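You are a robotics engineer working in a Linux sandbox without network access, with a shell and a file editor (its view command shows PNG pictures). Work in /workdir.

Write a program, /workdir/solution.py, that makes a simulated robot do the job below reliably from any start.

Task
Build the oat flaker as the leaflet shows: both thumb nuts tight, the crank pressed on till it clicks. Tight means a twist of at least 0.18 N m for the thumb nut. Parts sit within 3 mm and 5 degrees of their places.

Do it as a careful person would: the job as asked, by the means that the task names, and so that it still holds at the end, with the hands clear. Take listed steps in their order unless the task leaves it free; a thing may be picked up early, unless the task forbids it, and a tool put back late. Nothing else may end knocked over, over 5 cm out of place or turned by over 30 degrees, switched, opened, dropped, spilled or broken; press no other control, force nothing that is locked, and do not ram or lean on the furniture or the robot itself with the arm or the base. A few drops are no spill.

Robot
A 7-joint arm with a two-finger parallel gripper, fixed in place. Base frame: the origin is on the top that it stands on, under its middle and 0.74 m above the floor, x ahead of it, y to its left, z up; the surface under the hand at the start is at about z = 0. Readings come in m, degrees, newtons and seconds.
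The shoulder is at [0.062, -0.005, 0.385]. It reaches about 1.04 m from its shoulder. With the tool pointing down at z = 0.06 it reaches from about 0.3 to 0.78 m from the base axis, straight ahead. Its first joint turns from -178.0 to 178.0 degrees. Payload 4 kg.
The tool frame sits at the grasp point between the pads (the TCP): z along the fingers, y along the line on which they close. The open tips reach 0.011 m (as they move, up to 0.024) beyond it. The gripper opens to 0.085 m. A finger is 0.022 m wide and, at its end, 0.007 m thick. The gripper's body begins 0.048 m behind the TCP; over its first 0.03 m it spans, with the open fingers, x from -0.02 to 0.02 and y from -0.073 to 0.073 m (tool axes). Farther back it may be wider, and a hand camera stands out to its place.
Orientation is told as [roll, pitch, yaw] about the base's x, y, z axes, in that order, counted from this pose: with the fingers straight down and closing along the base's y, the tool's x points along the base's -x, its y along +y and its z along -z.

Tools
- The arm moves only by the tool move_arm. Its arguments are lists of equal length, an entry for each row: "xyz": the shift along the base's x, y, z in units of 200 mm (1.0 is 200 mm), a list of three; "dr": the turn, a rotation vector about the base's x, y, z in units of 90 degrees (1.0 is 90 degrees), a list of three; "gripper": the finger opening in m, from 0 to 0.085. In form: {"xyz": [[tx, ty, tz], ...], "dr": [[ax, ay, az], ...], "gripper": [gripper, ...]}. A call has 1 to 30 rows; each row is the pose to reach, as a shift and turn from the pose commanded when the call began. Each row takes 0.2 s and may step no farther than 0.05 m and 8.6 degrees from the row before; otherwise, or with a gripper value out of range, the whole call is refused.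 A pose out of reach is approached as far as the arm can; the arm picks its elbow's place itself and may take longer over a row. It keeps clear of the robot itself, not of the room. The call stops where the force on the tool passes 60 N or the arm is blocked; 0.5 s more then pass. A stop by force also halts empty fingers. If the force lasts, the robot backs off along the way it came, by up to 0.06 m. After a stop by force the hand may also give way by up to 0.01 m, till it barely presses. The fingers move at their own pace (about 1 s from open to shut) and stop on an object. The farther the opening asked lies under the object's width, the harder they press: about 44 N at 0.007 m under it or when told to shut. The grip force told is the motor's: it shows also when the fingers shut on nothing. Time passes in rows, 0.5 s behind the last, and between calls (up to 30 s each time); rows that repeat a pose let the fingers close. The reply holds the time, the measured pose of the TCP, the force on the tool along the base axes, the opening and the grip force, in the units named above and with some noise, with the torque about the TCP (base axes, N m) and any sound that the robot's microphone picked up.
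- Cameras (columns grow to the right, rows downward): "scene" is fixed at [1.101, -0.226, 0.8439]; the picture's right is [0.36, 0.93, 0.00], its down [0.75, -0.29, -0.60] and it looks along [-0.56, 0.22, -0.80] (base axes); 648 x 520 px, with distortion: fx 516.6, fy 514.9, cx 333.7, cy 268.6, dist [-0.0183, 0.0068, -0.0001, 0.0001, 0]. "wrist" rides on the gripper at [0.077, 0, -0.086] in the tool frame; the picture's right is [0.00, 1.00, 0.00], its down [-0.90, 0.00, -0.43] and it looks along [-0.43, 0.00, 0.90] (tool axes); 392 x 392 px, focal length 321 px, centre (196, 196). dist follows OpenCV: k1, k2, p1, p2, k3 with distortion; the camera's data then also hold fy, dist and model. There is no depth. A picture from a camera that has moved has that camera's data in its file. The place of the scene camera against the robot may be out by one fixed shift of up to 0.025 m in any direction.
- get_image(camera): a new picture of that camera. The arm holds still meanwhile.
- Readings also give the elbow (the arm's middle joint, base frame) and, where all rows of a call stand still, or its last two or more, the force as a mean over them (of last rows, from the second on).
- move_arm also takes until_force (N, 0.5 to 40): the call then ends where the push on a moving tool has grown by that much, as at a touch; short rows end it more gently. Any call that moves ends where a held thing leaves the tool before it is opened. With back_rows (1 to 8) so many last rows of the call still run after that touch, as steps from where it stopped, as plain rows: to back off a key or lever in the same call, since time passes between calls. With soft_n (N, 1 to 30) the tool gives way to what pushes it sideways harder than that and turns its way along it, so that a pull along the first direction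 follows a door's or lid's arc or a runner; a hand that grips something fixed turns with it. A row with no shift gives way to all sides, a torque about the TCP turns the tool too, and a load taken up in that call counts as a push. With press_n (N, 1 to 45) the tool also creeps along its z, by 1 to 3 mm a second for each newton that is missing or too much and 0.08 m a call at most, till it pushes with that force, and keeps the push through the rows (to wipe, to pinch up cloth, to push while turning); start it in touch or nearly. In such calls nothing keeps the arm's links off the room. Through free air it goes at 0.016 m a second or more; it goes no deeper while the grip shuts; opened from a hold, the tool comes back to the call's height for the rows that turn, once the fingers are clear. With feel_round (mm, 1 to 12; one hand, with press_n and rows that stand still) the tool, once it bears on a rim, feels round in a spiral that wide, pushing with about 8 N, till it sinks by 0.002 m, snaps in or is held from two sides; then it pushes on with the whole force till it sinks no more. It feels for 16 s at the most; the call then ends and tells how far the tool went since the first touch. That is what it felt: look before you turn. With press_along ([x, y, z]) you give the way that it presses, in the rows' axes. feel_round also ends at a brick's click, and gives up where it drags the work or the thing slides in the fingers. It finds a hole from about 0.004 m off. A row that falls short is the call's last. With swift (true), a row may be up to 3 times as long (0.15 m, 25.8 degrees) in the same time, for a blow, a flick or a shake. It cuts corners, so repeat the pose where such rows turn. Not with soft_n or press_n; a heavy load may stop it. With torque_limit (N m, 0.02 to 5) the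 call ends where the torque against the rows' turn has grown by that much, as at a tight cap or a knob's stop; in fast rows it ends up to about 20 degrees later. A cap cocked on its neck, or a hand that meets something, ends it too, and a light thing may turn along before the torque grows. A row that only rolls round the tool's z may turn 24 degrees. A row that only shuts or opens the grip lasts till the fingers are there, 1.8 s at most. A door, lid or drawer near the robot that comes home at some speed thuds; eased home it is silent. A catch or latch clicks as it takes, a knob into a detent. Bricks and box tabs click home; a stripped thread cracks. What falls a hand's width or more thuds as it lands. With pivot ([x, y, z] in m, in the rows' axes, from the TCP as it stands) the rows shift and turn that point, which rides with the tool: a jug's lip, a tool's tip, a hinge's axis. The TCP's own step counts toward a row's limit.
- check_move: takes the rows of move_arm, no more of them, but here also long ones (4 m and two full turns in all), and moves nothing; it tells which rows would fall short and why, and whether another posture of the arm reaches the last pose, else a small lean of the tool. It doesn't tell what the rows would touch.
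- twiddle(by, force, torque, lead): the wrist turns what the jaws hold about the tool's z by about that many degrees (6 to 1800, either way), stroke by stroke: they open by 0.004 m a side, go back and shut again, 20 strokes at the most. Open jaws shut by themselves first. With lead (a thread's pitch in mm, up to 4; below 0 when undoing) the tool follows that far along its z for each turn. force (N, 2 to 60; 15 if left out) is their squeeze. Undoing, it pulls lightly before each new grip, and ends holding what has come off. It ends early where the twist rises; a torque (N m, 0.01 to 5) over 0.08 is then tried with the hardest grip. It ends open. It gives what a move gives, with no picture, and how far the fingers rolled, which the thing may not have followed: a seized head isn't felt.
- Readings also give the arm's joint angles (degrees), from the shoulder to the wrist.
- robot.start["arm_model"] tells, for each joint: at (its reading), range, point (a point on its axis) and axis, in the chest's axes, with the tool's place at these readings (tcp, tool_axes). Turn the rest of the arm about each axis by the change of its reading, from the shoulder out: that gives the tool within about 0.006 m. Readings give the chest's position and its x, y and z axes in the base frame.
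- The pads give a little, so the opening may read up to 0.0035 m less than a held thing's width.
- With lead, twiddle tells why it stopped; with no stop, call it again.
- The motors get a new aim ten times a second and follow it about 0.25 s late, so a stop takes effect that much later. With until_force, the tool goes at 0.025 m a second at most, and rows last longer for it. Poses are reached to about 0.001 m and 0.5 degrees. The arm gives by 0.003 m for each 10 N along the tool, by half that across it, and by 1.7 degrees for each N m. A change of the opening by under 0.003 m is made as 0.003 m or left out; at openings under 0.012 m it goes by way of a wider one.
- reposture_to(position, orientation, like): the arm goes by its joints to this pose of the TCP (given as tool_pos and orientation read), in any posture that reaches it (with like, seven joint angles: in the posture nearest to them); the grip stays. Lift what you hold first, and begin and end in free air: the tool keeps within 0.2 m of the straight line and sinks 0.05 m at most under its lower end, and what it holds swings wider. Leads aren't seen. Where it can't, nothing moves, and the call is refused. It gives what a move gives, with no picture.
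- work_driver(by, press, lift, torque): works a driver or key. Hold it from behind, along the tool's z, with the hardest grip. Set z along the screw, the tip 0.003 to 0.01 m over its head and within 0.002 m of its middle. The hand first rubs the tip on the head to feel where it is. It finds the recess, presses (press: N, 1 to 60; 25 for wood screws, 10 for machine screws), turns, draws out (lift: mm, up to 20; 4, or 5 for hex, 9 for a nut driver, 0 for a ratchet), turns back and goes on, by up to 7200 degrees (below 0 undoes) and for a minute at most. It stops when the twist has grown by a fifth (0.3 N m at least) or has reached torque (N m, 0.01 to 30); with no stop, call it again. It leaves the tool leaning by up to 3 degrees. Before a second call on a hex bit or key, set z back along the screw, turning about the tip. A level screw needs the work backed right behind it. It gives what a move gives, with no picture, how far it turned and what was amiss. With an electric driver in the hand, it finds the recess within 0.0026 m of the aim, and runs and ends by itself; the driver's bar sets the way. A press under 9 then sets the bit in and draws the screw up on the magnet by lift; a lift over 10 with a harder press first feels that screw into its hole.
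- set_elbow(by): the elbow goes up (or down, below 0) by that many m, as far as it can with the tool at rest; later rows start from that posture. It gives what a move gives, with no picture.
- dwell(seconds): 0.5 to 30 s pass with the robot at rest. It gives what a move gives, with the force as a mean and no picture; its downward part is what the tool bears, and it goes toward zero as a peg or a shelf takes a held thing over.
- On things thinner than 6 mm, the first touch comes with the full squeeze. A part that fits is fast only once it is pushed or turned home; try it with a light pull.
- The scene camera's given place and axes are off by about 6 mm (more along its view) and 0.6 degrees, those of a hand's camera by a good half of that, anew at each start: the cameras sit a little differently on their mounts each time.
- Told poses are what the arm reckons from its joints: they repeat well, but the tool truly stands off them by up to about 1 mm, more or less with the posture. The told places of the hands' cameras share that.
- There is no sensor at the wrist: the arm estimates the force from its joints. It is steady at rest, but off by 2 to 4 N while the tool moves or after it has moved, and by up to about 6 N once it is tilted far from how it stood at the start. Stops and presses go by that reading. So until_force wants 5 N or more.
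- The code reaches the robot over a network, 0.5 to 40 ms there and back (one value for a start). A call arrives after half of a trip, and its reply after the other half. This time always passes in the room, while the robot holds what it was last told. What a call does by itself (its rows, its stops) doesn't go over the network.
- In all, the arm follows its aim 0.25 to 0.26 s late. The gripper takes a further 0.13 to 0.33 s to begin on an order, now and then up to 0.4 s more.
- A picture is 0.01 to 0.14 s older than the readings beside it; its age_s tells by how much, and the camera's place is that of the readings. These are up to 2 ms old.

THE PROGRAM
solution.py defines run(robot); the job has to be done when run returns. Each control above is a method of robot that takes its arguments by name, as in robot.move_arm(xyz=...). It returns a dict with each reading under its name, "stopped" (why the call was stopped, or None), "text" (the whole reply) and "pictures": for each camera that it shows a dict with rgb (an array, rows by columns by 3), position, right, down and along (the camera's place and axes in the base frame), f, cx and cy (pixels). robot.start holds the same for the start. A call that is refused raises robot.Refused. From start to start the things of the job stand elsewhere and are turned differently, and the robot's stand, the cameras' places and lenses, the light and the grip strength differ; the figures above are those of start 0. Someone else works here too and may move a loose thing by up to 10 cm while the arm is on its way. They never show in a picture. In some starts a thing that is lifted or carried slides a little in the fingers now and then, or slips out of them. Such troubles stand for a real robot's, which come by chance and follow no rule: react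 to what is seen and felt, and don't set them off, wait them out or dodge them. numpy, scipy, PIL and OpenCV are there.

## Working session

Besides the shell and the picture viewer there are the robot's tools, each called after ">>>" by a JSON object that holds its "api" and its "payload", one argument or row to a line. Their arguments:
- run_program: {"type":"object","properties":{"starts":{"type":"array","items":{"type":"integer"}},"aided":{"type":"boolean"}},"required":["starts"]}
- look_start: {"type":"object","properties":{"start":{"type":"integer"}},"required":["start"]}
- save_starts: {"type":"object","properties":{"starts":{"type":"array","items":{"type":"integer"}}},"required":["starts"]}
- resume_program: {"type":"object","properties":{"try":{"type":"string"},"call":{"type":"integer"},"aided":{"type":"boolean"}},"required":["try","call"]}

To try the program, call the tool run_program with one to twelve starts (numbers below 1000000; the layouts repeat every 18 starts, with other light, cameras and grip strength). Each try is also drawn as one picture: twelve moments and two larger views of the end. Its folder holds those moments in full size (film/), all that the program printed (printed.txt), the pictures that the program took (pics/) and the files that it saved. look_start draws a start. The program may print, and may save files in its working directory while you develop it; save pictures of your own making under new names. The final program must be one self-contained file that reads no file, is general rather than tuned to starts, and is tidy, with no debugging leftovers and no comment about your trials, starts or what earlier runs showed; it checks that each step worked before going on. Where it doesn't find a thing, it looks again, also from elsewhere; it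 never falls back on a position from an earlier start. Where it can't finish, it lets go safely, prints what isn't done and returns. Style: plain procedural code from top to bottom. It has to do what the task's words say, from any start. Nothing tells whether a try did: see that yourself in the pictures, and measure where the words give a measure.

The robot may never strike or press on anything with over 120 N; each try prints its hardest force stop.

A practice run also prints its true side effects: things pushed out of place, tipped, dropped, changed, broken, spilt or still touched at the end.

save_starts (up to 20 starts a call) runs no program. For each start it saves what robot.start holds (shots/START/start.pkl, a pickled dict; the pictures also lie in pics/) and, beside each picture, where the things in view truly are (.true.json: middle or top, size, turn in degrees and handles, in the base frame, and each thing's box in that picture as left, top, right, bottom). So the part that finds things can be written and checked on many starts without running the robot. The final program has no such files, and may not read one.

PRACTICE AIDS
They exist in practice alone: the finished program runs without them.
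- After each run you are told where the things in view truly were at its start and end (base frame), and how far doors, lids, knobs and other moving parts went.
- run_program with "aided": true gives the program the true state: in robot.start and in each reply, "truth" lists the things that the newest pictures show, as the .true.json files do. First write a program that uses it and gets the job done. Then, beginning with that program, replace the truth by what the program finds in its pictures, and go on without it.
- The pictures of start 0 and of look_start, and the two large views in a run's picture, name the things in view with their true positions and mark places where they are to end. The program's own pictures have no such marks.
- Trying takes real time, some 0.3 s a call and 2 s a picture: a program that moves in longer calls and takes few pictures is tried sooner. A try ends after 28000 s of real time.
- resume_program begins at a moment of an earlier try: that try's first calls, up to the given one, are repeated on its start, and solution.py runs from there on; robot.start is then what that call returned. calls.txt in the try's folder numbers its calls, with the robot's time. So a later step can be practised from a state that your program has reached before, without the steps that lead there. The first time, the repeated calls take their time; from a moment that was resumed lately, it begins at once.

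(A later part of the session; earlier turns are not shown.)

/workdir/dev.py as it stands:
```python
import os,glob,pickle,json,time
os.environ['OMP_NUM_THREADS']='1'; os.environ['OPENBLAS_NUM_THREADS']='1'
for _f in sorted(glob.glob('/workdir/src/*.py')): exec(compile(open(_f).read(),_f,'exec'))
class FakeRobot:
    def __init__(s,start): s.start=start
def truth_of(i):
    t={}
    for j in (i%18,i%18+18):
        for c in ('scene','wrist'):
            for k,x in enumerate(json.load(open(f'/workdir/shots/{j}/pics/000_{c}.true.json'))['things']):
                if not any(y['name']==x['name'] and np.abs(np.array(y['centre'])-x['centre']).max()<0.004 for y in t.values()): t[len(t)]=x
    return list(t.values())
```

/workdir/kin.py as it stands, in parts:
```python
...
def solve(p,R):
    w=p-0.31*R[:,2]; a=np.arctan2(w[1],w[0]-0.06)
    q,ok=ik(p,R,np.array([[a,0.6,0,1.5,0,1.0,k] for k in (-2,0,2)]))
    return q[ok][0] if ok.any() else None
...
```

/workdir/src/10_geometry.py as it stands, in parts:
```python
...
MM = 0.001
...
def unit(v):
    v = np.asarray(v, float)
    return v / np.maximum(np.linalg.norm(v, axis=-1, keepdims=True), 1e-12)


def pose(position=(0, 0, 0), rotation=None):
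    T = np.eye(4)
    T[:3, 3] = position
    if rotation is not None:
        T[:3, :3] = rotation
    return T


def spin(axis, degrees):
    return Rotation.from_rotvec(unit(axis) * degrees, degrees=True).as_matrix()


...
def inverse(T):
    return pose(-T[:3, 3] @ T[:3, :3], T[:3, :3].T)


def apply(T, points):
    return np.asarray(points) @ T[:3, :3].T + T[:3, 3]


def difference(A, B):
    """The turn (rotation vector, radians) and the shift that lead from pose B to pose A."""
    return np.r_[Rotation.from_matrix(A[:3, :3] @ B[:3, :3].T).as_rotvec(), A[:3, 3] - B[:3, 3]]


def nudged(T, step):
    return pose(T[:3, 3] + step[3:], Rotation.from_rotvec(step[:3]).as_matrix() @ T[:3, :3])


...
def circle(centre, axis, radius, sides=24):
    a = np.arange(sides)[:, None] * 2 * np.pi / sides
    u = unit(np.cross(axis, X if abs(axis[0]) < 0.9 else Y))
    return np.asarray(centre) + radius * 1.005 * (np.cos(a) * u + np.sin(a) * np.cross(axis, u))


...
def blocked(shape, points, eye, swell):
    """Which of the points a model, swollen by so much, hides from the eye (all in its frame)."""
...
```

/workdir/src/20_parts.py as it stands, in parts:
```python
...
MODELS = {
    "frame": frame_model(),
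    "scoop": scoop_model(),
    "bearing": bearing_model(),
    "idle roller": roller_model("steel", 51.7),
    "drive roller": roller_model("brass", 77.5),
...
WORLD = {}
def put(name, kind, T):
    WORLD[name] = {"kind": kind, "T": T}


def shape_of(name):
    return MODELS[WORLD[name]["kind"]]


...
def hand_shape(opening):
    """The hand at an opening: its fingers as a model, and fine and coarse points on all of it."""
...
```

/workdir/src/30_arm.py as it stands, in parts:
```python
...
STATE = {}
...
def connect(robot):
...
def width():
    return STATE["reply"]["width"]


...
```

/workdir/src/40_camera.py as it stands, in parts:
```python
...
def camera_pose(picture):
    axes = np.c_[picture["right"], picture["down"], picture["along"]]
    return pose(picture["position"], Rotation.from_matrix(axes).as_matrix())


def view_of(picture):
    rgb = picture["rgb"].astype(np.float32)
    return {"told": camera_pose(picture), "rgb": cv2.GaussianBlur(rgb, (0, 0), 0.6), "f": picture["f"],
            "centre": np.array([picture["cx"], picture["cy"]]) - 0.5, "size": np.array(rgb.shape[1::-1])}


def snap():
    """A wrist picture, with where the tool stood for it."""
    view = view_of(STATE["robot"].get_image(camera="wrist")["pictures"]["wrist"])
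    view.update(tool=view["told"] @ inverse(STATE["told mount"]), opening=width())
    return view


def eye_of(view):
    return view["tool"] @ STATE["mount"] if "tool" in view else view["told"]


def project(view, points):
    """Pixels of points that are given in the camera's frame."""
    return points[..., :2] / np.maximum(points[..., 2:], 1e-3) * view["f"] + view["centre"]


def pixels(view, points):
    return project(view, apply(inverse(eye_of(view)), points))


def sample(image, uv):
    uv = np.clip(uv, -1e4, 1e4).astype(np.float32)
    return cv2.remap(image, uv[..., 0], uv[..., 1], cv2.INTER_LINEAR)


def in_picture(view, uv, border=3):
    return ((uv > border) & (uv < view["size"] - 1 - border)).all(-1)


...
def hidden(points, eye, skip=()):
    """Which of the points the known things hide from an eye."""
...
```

```bash
cd /workdir
cat >> dev.py <<'E'
def data_of(i):
    f={0:'009_start18',12:'009_start30'}.get(i, f'010_start{i}' if i<9 else f'011_start{i}')
    d=pickle.load(open(f'/workdir/runs/{f}/data.pkl','rb'))
    for v in d['survey']+d['frame']+[v for _,vs in d['close'] for v in vs]:
        if v: v['rgb']=v['rgb'].astype(np.float32)
    connect(FakeRobot(d['start'])); STATE['mount']=STATE['told mount']=d['mount']
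    return d
def tile(ims,n,path):
    ims=[np.clip(i,0,255).astype(np.uint8) for i in ims]
    while len(ims)%n: ims.append(ims[0]*0)
    cv2.imwrite(path,np.vstack([np.hstack(ims[i:i+n]) for i in range(0,len(ims),n)])[:,:,::-1])
E
cat runs/01[01]_*/printed.txt; cat > t1.py <<'E'
exec(open('dev.py').read())
d=data_of(0)
tile([v['rgb'] for v in d['survey']+d['frame']+[v for _,vs in d['close'] for v in vs]][:20],5,'tmp/a.png')
ims=[]
for i in range(18):
    d=data_of(i); ims+= [cv2.resize(d['survey'][k]['rgb'],(330,330),interpolation=cv2.INTER_AREA) for k in (3,)]
tile(ims,6,'tmp/b.png')
E
python t1.py
```

```text
(no output)
```

View /workdir/tmp/a.png

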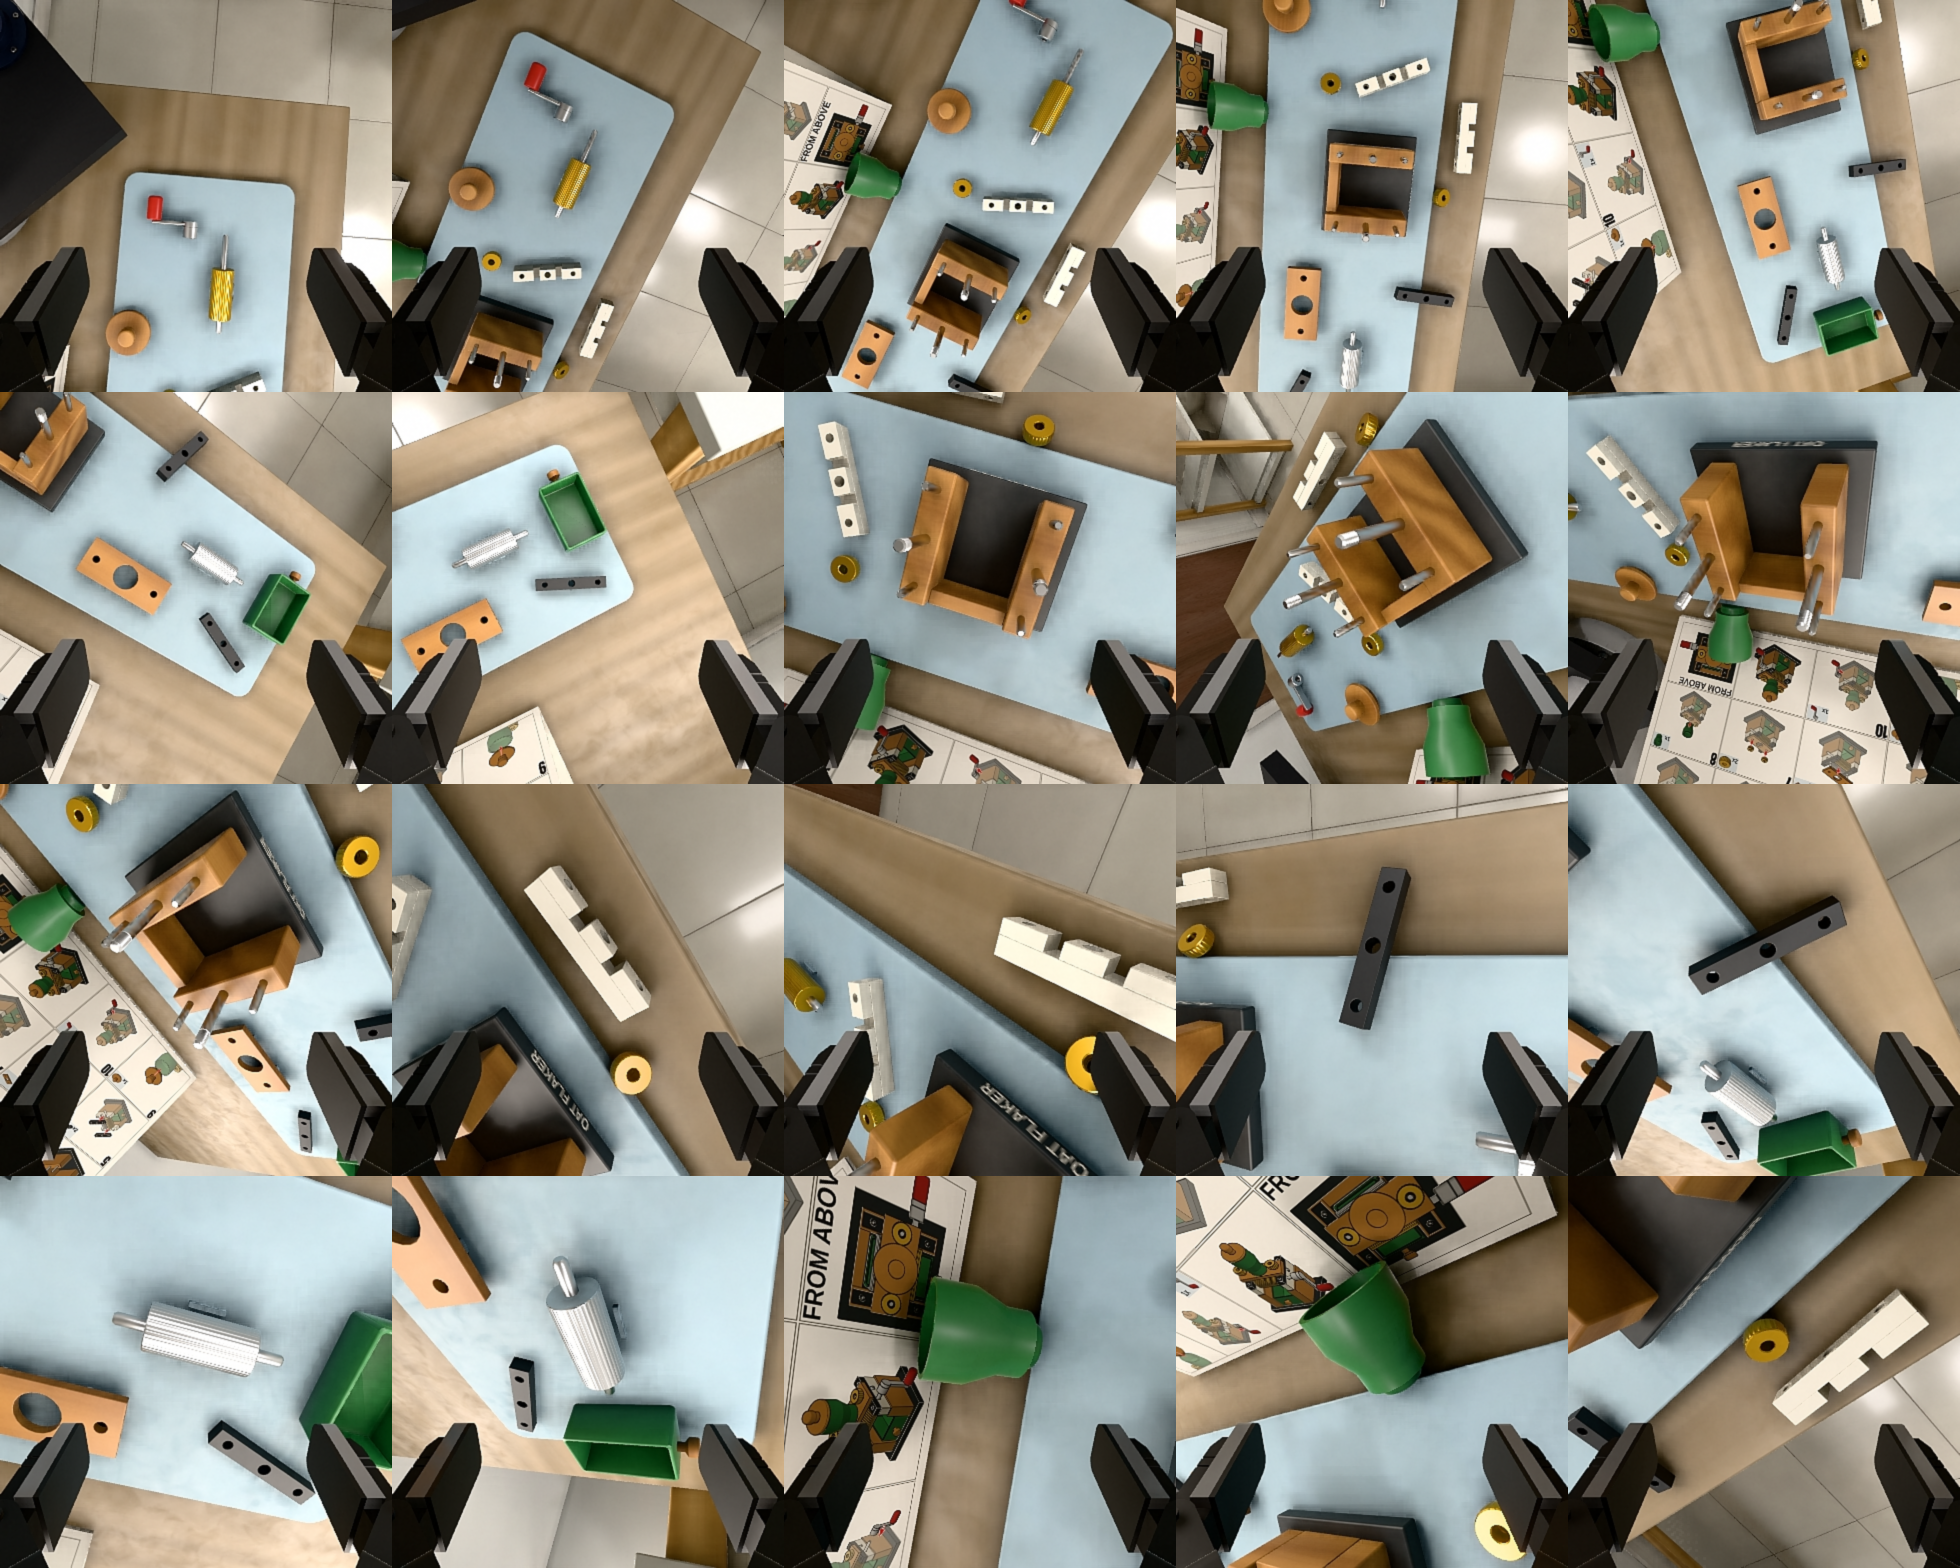

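View /workdir/tmp/b.png

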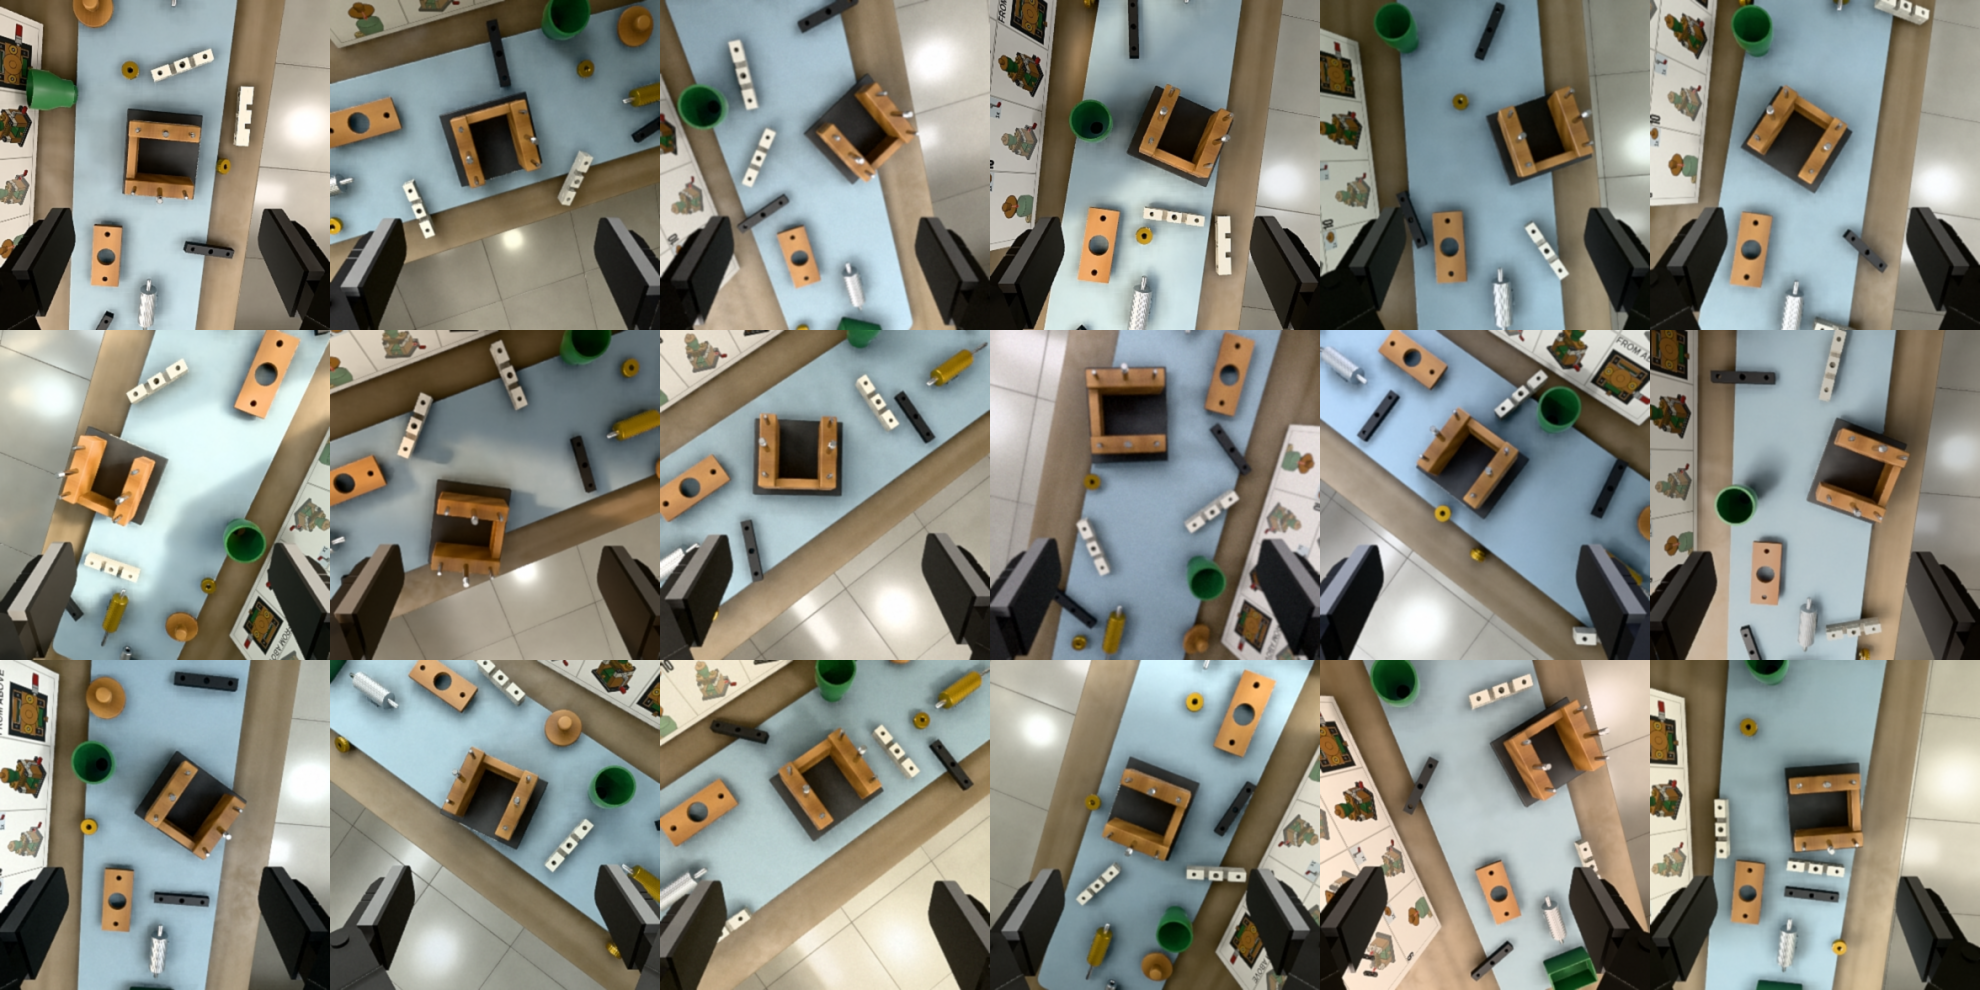

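```bash
cd /workdir && python - <<'E'
import pickle
for i in range(36):
    s=pickle.load(open(f'shots/{i}/start.pkl','rb')); w=s['pictures']['wrist']
    if i<2: print({k:(v if k!='rgb' else v.shape) for k,v in w.items()})
    print(round(w['f']),w['rgb'].shape[0],w['cx'],'dist' in w,end='; ')
d=pickle.load(open('runs/011_start15/data.pkl','rb'))
print(d['start']['truth'][:3] if isinstance(d['start']['truth'],list) else d['start']['truth'].keys())
E
cat > src/50_fit.py <<'E'


# ---------------------------------------------------------------- fitting outlines

def covered(view, points, skip=()):
    """Which points are out of sight behind the known things, the fingers or what they hold."""
    eye = eye_of(view)[:3, 3]
    result = hidden(points, eye, skip)
    for shape, T in ((hand_shape(view["opening"])["model"], view["tool"]),) + view["holding"]:
        if id(shape) not in skip:
            result |= blocked(shape, apply(inverse(T), points), apply(inverse(T), eye), 1.2 * MM)
    return result


def outline(shape, T, view, skip):
    """The indices of a model's edge samples that a view shows, and which lie on its contour."""
    eye = apply(inverse(T), eye_of(view)[:3, 3])
    first, second = [((eye - shape["point"]) * shape[side]).sum(1) > 0 for side in ("first", "second")]
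    index = np.flatnonzero(np.where(shape["crease"], first | second, first != second))
    index = index[in_picture(view, pixels(view, apply(T, shape["point"][index])), 5)]
    index = index[~blocked(shape, shape["point"][index], eye, -0.3 * MM)]
    index = index[~covered(view, apply(T, shape["point"][index]), skip)]
    return index, ((first != second) | shape["rim"])[index]


def edge_offsets(shape, T, view, seen, reach):
    """How far (pixels) the picture's edges lie off a model's, with weights and derivatives.

    The derivatives are by the thing's pose and by the camera's mount."""
    index, contour = seen
    eye = eye_of(view)
    points = apply(inverse(eye) @ T, shape["point"][index])
    uv = project(view, points)
    along = project(view, apply(inverse(eye) @ T, shape["point"][index] + MM * shape["tangent"][index])) - uv
    length = np.linalg.norm(along, axis=1) * points[:, 2] / (view["f"] * MM)
    along = unit(along)
    across = np.c_[-along[:, 1], along[:, 0]]
    steps = np.arange(-2 * reach - 1, 2 * reach + 1.1, 0.5)
    rows = uv[:, None] + steps[:, None] * across[:, None]
    profile = sum(sample(view["tone"], rows + k * along[:, None], cv2.INTER_CUBIC) for k in (-1, 0, 1)) / 3
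    slope = np.linalg.norm(profile[:, 2:] - profile[:, :-2], axis=2)
    left, middle, right = slope[:, :-2], slope[:, 1:-1], slope[:, 2:]
    peaks = (middle > left) * (middle >= right) * middle * np.exp(-0.5 * (steps[2:-2] / reach) ** 2)
    best = np.arange(len(index)), peaks.argmax(1)
    bend = np.minimum(left[best] - 2 * middle[best] + right[best], -1e-6)
    offset = steps[2:-2][best[1]] + np.clip(0.25 * (left[best] - right[best]) / bend, -0.5, 0.5)
    worth = np.where(contour, 1, 0.4) * np.minimum(length, 1)
    strength = (peaks[best] > 0) * middle[best] ** 2 / (middle[best] ** 2 + 10 ** 2)
    weight = worth * strength / (1 + (offset / (0.6 * reach)) ** 2) ** 2
    local = np.c_[across, -(across * points[:, :2]).sum(1) / points[:, 2]] * view["f"] / points[:, 2:]
    world = local @ eye[:3, :3].T
    return {"offset": offset, "weight": weight, "worth": worth,
            "by pose": np.c_[np.cross(shape["point"][index] @ T[:3, :3].T, world), world],
            "by mount": -np.c_[np.cross(points, local), local]}


def trust(turns, shifts, axes=np.eye(3)):
    """The weight of a guess that is good to so many degrees about, and mm along, the given axes."""
    spread = np.r_[np.radians(np.broadcast_to(turns, 3)), np.broadcast_to(shifts, 3) * MM]
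    both = np.kron(np.eye(2), axes)
    return both @ np.diag(spread ** -2.0) @ both.T


def fit(kind, T, views, skip=(), prior=trust(10, 10), reaches=(4, 3, 2, 1.5, 1, 1)):
    """Fits a model's edges to the views: its pose, and the share of its edges that were met."""
    shape, guess = MODELS[kind], T
    met = total = 0
    for count, reach in enumerate(reaches):
        if count % 3 == 0:
            seen = [outline(shape, T, view, skip) for view in views]
        H, b = prior.copy(), prior @ difference(guess, T)
        met = total = 0
        for view, edges in zip(views, seen):
            if len(edges[0]):
                e = edge_offsets(shape, T, view, edges, reach)
                H += (e["by pose"].T * e["weight"]) @ e["by pose"]
                b += (e["by pose"].T * e["weight"]) @ e["offset"]
                met, total = met + e["weight"].sum(), total + e["worth"].sum()
        T = nudged(T, np.linalg.solve(H, b))
    return T, met / (total + 5)


def calibrate(views, names):
    """Finds how the camera truly sits on the hand, together with the poses of the named things."""
    for reach in (5, 4, 3, 2, 2, 1.5, 1.5, 1, 1):
        size = 6 * len(names) + 6
        H, b = np.kron(np.eye(len(names) + 1), trust(3, 5)), np.zeros(size)
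        for k, name in enumerate(names):
            shape, T = shape_of(name), WORLD[name]["T"]
            columns = np.r_[0:6, 6 * k + 6:6 * k + 12]
            for view in views:
                seen = outline(shape, T, view, (name,))
                if len(seen[0]):
                    e = edge_offsets(shape, T, view, seen, reach)
                    J = np.c_[e["by mount"], e["by pose"]]
                    H[np.ix_(columns, columns)] += (J.T * e["weight"]) @ J
                    b[columns] += (J.T * e["weight"]) @ e["offset"]
        steps = np.linalg.solve(H, b).reshape(-1, 6)
        STATE["mount"] = STATE["mount"] @ nudged(pose(), steps[0])
        for name, step in zip(names, steps[1:]):
            WORLD[name]["T"] = nudged(WORLD[name]["T"], step)
E
python - <<'E'
import re
s=open('/workdir/src/40_camera.py').read()
s=s.replace('''    rgb = picture["rgb"].astype(np.float32)
    return {"told": camera_pose(picture), "rgb": cv2.GaussianBlur(rgb, (0, 0), 0.6), "f": picture["f"],
''','''    rgb = cv2.GaussianBlur(picture["rgb"].astype(np.float32), (0, 0), 0.6)
    return {"told": camera_pose(picture), "rgb": rgb, "tone": 16 * np.sqrt(rgb + 10), "f": picture["f"],
''')
s=s.replace('''def sample(image, uv):''','''def sample(image, uv, method=cv2.INTER_LINEAR):''').replace("uv[..., 1], cv2.INTER_LINEAR)","uv[..., 1], method)")
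s=s.replace('''    view.update(tool=view["told"] @ inverse(STATE["told mount"]), opening=width())
''','''    view.update(tool=view["told"] @ inverse(STATE["told mount"]), opening=width(), holding=())
    if STATE["held"]:
        view["holding"] = ((MODELS[STATE["held"]["kind"]], view["tool"] @ STATE["held"]["grip"]),)
''')
open('/workdir/src/40_camera.py','w').write(s)
s=open('/workdir/dev.py').read()
s=s.replace("if v: v['rgb']=v['rgb'].astype(np.float32)","if v: v['rgb']=v['rgb'].astype(np.float32); v['tone']=16*np.sqrt(v['rgb']+10); v['holding']=()")
s+='''
KIND={'flaker frame':'frame','flake scoop':'scoop','bearing bar':'bearing','keeper bar':'keeper','drive roller':'drive roller','idle roller':'idle roller','bridge plate':'bridge','hopper':'hopper','hopper lid':'lid','thumb nut':'nut','crank handle':'crank','flaker board':'board','flaker leaflet':'leaflet'}
def truth_pose(t):
    k=KIND[t['name']]; R=spin(Z,t['yaw'])
    if k=='crank': R=R@spin(X,90)
    if k=='board': return pose((*t['centre'][:2],0),R)
    return pose(np.array(t['centre'])-R@MODELS[k]['middle'],R)
def draw(view,things=None,K=1,skipself=True):
    im=cv2.resize(np.clip(view['rgb'],0,255).astype(np.uint8),None,fx=K,fy=K,interpolation=cv2.INTER_CUBIC)
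    for name,th in (things or WORLD).items():
        if th['kind'] in ('table','stand','rest','cradle'): continue
        sh=MODELS[th['kind']]; idx,c=outline(sh,th['T'],view,(name,id(sh)))
        for u in (pixels(view,apply(th['T'],sh['point'][idx]))+0.5)*K-0.5: cv2.circle(im,tuple(int(round(x)) for x in u),0 if K<2 else 1,(255,0,255),-1)
    return im
'''
open('/workdir/dev.py','w').write(s)
E
cat > t1.py <<'E'
exec(open('dev.py').read())
out={}
for i in range(18):
    d=data_of(i); t0=time.time()
    names=[]
    for k,t in enumerate(truth_of(i)):
        kind=KIND[t['name']]
        if kind=='leaflet': continue
        n=kind if kind in('frame','board') else f'{kind} {k}'
        put(n,kind,truth_pose(t))
        if t['tilt']<5 or kind=='crank': names.append(n)
    views=d['survey']+d['frame']
    calibrate(views,[n for n in names if n!='board'])
    m1=STATE['mount']; t1=time.time()-t0
    sup={n:fit(WORLD[n]['kind'],WORLD[n]['T'],views,(n,))[1] for n in names}
    out[i]=(m1,{n:dict(WORLD[n]) for n in names if sup[n]>0.3})
    calibrate(d['frame'],['frame'])
    print(i,'mount',np.round(difference(inverse(d['mount'])@m1,pose())*[57.3,57.3,57.3,1e3,1e3,1e3],2),'frame only',np.round(difference(inverse(m1)@STATE['mount'],pose())*[57.3,57.3,57.3,1e3,1e3,1e3],2),'%.1fs'%t1)
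    print('   ',' '.join(f'{n[:3]}{s:.2f}' for n,s in sup.items()))
pickle.dump(out,open('tmp/gt.pkl','wb'))
E
python t1.py
```

```text
{'position': array([0.3667, 0.2523, 0.4574]), 'right': array([0.e+00, 1.e+00, 4.e-04]), 'down': array([ 9.014e-01, -3.000e-04,  4.330e-01]), 'along': array([ 4.330e-01,  3.000e-04, -9.014e-01]), 'f': 321.2, 'cx': 196.0, 'cy': 196.0, 'age_s': 0.079, 'rgb': (392, 392, 3)}
321 392 196.0 False; {'position': array([0.1828, 0.4286, 0.3712]), 'right': array([1.7e-03, 1.0e+00, 2.0e-04]), 'down': array([ 0.9023, -0.0015,  0.431 ]), 'along': array([ 4.310e-01, -6.000e-04, -9.023e-01]), 'f': 321.2, 'cx': 196.0, 'cy': 196.0, 'age_s': 0.041, 'rgb': (392, 392, 3)}
321 392 196.0 False; 321 392 196.0 False; 321 392 196.0 False; 321 392 196.0 False; 321 392 196.0 False; 321 392 196.0 False; 321 392 196.0 False; 321 392 196.0 False; 321 392 196.0 False; 321 392 196.0 False; 321 392 196.0 False; 321 392 196.0 False; 321 392 196.0 False; 321 392 196.0 False; 321 392 196.0 False; 321 392 196.0 False; 321 392 196.0 False; 321 392 196.0 False; 321 392 196.0 False; 321 392 196.0 False; 321 392 196.0 False; 321 392 196.0 False; 321 392 196.0 False; 321 392 196.0 False; 321 392 196.0 False; 321 392 196.0 False; 321 392 196.0 False; 321 392 196.0 False; 321 392 196.0 False; 321 392 196.0 False; 321 392 196.0 False; 321 392 196.0 False; 321 392 196.0 False; 321 392 196.0 False; 321 392 196.0 False; [{'name': 'flaker frame', 'centre': [0.4, -0.325, 0.076], 'size': [0.14, 0.12, 0.124], 'yaw': 0.0, 'tilt': 0, 'foot_top_z': [0.014, 0.138]}, {'name': 'flake scoop', 'centre': [0.01, -0.328, 0.032], 'size': [0.058, 0.103, 0.036], 'yaw': 0.0, 'tilt': 0, 'foot_top_z': [0.014, 0.05]}, {'name': 'bearing bar', 'centre': [0.46, -0.184, 0.025], 'size': [0.016, 0.096, 0.021], 'yaw':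 -160.0, 'tilt': 0, 'foot_top_z': [0.014, 0.035]}]
0 mount [-0.13  0.38 -0.27 -2.2   0.3  -2.74] frame only [-0.02  0.33 -0.04 -1.43  0.43 -0.83] 1.9s
    fra0.53 sco0.47 kee0.79 bea0.67 bri0.66 lid0.50 nut0.56 cra0.18 boa0.83
1 mount [ 0.08  0.02  0.1  -2.33 -2.55  0.11] frame only [ 0.37  0.25  0.38 -1.31  1.6  -1.03] 2.3s
    fra0.42 sco0.38 bea0.57 kee0.60 kee0.64 bri0.52 hop0.48 lid0.44 nut0.48 nut0.44 cra0.13 boa0.79
2 mount [-0.01  0.43 -0.19 -1.45 -3.08 -4.37] frame only [ 0.14  0.08 -0.11 -0.86  0.8  -1.81] 2.3s
    fra0.32 sco0.31 bea0.38 kee0.40 bea0.41 kee0.37 bri0.40 hop0.31 lid0.40 nut0.31 nut0.32 cra0.20 boa0.66
3 mount [ 0.02 -0.05  0.23 -1.48 -2.   -1.68] frame only [ 0.44  0.18  0.16 -0.81  1.93 -0.77] 2.1s
    fra0.51 sco0.49 bea0.60 kee0.71 kee0.73 bri0.60 hop0.65 lid0.52 nut0.56 cra0.13 boa0.74
4 mount [-0.52 -0.48 -0.22 -0.68 -1.73 -4.6 ] frame only [ 0.4   0.58 -0.17 -5.43  2.78 -2.97] 2.2s
    fra0.24 sco0.33 bea0.21 kee0.23 bea0.22 kee0.29 bri0.30 hop0.21 lid0.36 nut0.21 nut0.18 cra0.05 boa0.54
5 mount [ 0.33  0.12  0.06 -1.55  1.07 -6.7 ] frame only [ 0.24  0.68 -0.42 -2.59  1.01 -0.47] 1.8s
    fra0.45 sco0.35 bea0.46 bri0.48 hop0.53 lid0.52 nut0.41 cra0.14 boa0.75
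6 mount [-0.33 -0.48 -0.06 -0.76  0.42  1.62] frame only [ 0.07 -0.51 -0.02  0.96  1.08  0.28] 2.2s
    fra0.34 sco0.43 bea0.20 kee0.25 bea0.41 bri0.46 hop0.49 lid0.40 nut0.19 cra0.13 boa0.49
7 mount [ 0.39 -0.16 -0.24 -2.12  0.31  3.1 ] frame only [ 0.08  0.45  0.08 -1.64  0.38 -0.57] 1.9s
    fra0.42 sco0.31 bea0.47 kee0.52 bea0.47 kee0.54 bri0.48 hop0.45 lid0.41 nut0.31 cra0.16 boa0.73
8 mount [-0.18  0.49  0.3  -2.47  2.85  0.83] frame only [ 0.34  0.21  0.17 -1.2   1.76 -1.  ] 2.1s
    fra0.42 sco0.36 bea0.49 kee0.47 bea0.47 kee0.41 bri0.50 hop0.43 nut0.48 nut0.47 cra0.13
9 mount [ 0.07  0.17 -0.17 -2.01  2.15  3.9 ] frame only [-0.06  0.23 -0.28 -1.   -0.12 -1.  ] 2.2s
    fra0.31 sco0.27 bea0.30 kee0.29 bea0.38 kee0.36 bri0.37 hop0.27 nut0.28 nut0.25 cra0.15 boa0.63
10 mount [ 0.22  0.41  0.11  0.84 -0.02  2.95] frame only [ 0.12 -0.46 -0.1   2.34  0.75 -0.75] 2.2s
    fra0.35 sco0.36 bea0.41 kee0.49 bea0.39 kee0.40 bri0.43 hop0.38 lid0.31 nut0.34 cra0.07 boa0.67
11 mount [ 0.52 -0.11  0.05  1.85 -0.84 -1.43] frame only [ 0.16  0.4  -0.36 -2.48 -0.78  0.89] 2.2s
    fra0.32 sco0.32 bea0.23 kee0.26 bea0.16 kee0.45 bri0.33 hop0.26 nut0.24 cra0.12 boa0.58
12 mount [-0.01 -0.04  0.06  1.67  1.89  2.13] frame only [ 0.28  0.29  0.33 -1.58  1.22 -0.14] 2.2s
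    fra0.42 sco0.37 bea0.50 kee0.58 kee0.58 bri0.49 hop0.46 lid0.42 nut0.44 nut0.46 cra0.10 boa0.60
13 mount [-0.17 -0.24  0.07 -2.64 -0.02 -4.52] frame only [ 0.08 -0.7   0.48  2.13  1.68 -2.7 ] 2.0s
    fra0.36 sco0.43 bea0.54 kee0.55 bea0.47 kee0.60 bri0.48 hop0.48 lid0.46 cra0.19 boa0.61
14 mount [ 0.09 -0.09 -0.08  0.24 -3.48  7.3 ] frame only [ 0.71  0.13  0.37 -1.15  2.2   1.39] 2.2s
    fra0.36 sco0.30 bea0.20 bea0.35 kee0.26 bri0.44 hop0.44 lid0.40 nut0.22 nut0.27 cra0.11 boa0.62
15 mount [ 0.01 -0.11  0.12  0.41 -0.01 -4.17] frame only [ 0.11 -0.23  0.38  1.08  0.49 -0.59] 2.6s
    fra0.39 sco0.38 bea0.51 kee0.56 bea0.47 kee0.53 bri0.50 hop0.47 lid0.49 nut0.42 nut0.43 cra0.14 boa0.69
16 mount [-0.23  0.04 -0.23  2.81  0.73 -4.47] frame only [ 0.27  0.15  0.14 -0.93  1.32 -0.48] 2.3s
    fra0.42 sco0.44 bea0.51 kee0.49 bea0.51 kee0.54 bri0.55 hop0.50 lid0.53 nut0.45 cra0.10 boa0.62
17 mount [ 0.25 -0.2  -0.23  5.36 -2.54 -4.4 ] frame only [ 0.07  0.76 -0.22 -3.97  0.82 -3.7 ] 2.5s
    fra0.38 sco0.39 bea0.26 kee0.47 bea0.51 kee0.56 bri0.48 hop0.50 nut0.38 nut0.34 cra0.10 boa0.75
```

```bash
cd /workdir
cat > t1.py <<'E'
exec(open('dev.py').read())
gt=pickle.load(open('tmp/gt.pkl','rb'))
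i=4
d=data_of(i)
for k,t in enumerate(truth_of(i)):
    kind=KIND[t['name']]
    if kind=='leaflet': continue
    put(kind if kind in('frame','board') else f'{kind} {k}',kind,truth_pose(t))
names=[n for n in WORLD if WORLD[n]['kind'] not in('table','stand','board','crank')]
views=d['survey']+d['frame']
calibrate(views,names)
for v in views:
    print(np.round(difference(fit('frame',WORLD['frame']['T'],[v],('frame',),trust(0.01,5))[0],WORLD['frame']['T'])[3:]*1e3,2), fit('frame',WORLD['frame']['T'],[v],('frame',),trust(0.01,5))[1])
tile([draw(v,K=2) for v in [views[j] for j in (1,3,5,7,8,9)]],3,'tmp/a.png')
E
python t1.py
```

```text
[0. 0. 0.] 0.0
[-0.09  1.12 -1.22] 0.44507483201708503
[ 1.55 -0.6  -1.87] 0.3075363731716927
[ 0.59 -0.59 -1.34] 0.29438278034978715
[0.9  2.13 1.13] 0.32701403334795515
[1.43 1.44 0.82] 0.3321563230107046
[0. 0. 0.] 0.0
[-0.14  0.04 -3.04] 0.3220625852196663
[-0.8   0.06 -1.54] 0.25495985471974975
[-0.18 -1.14 -1.81] 0.2243890737542377
[ 0.95  0.63 -1.92] 0.21634030173927682
```

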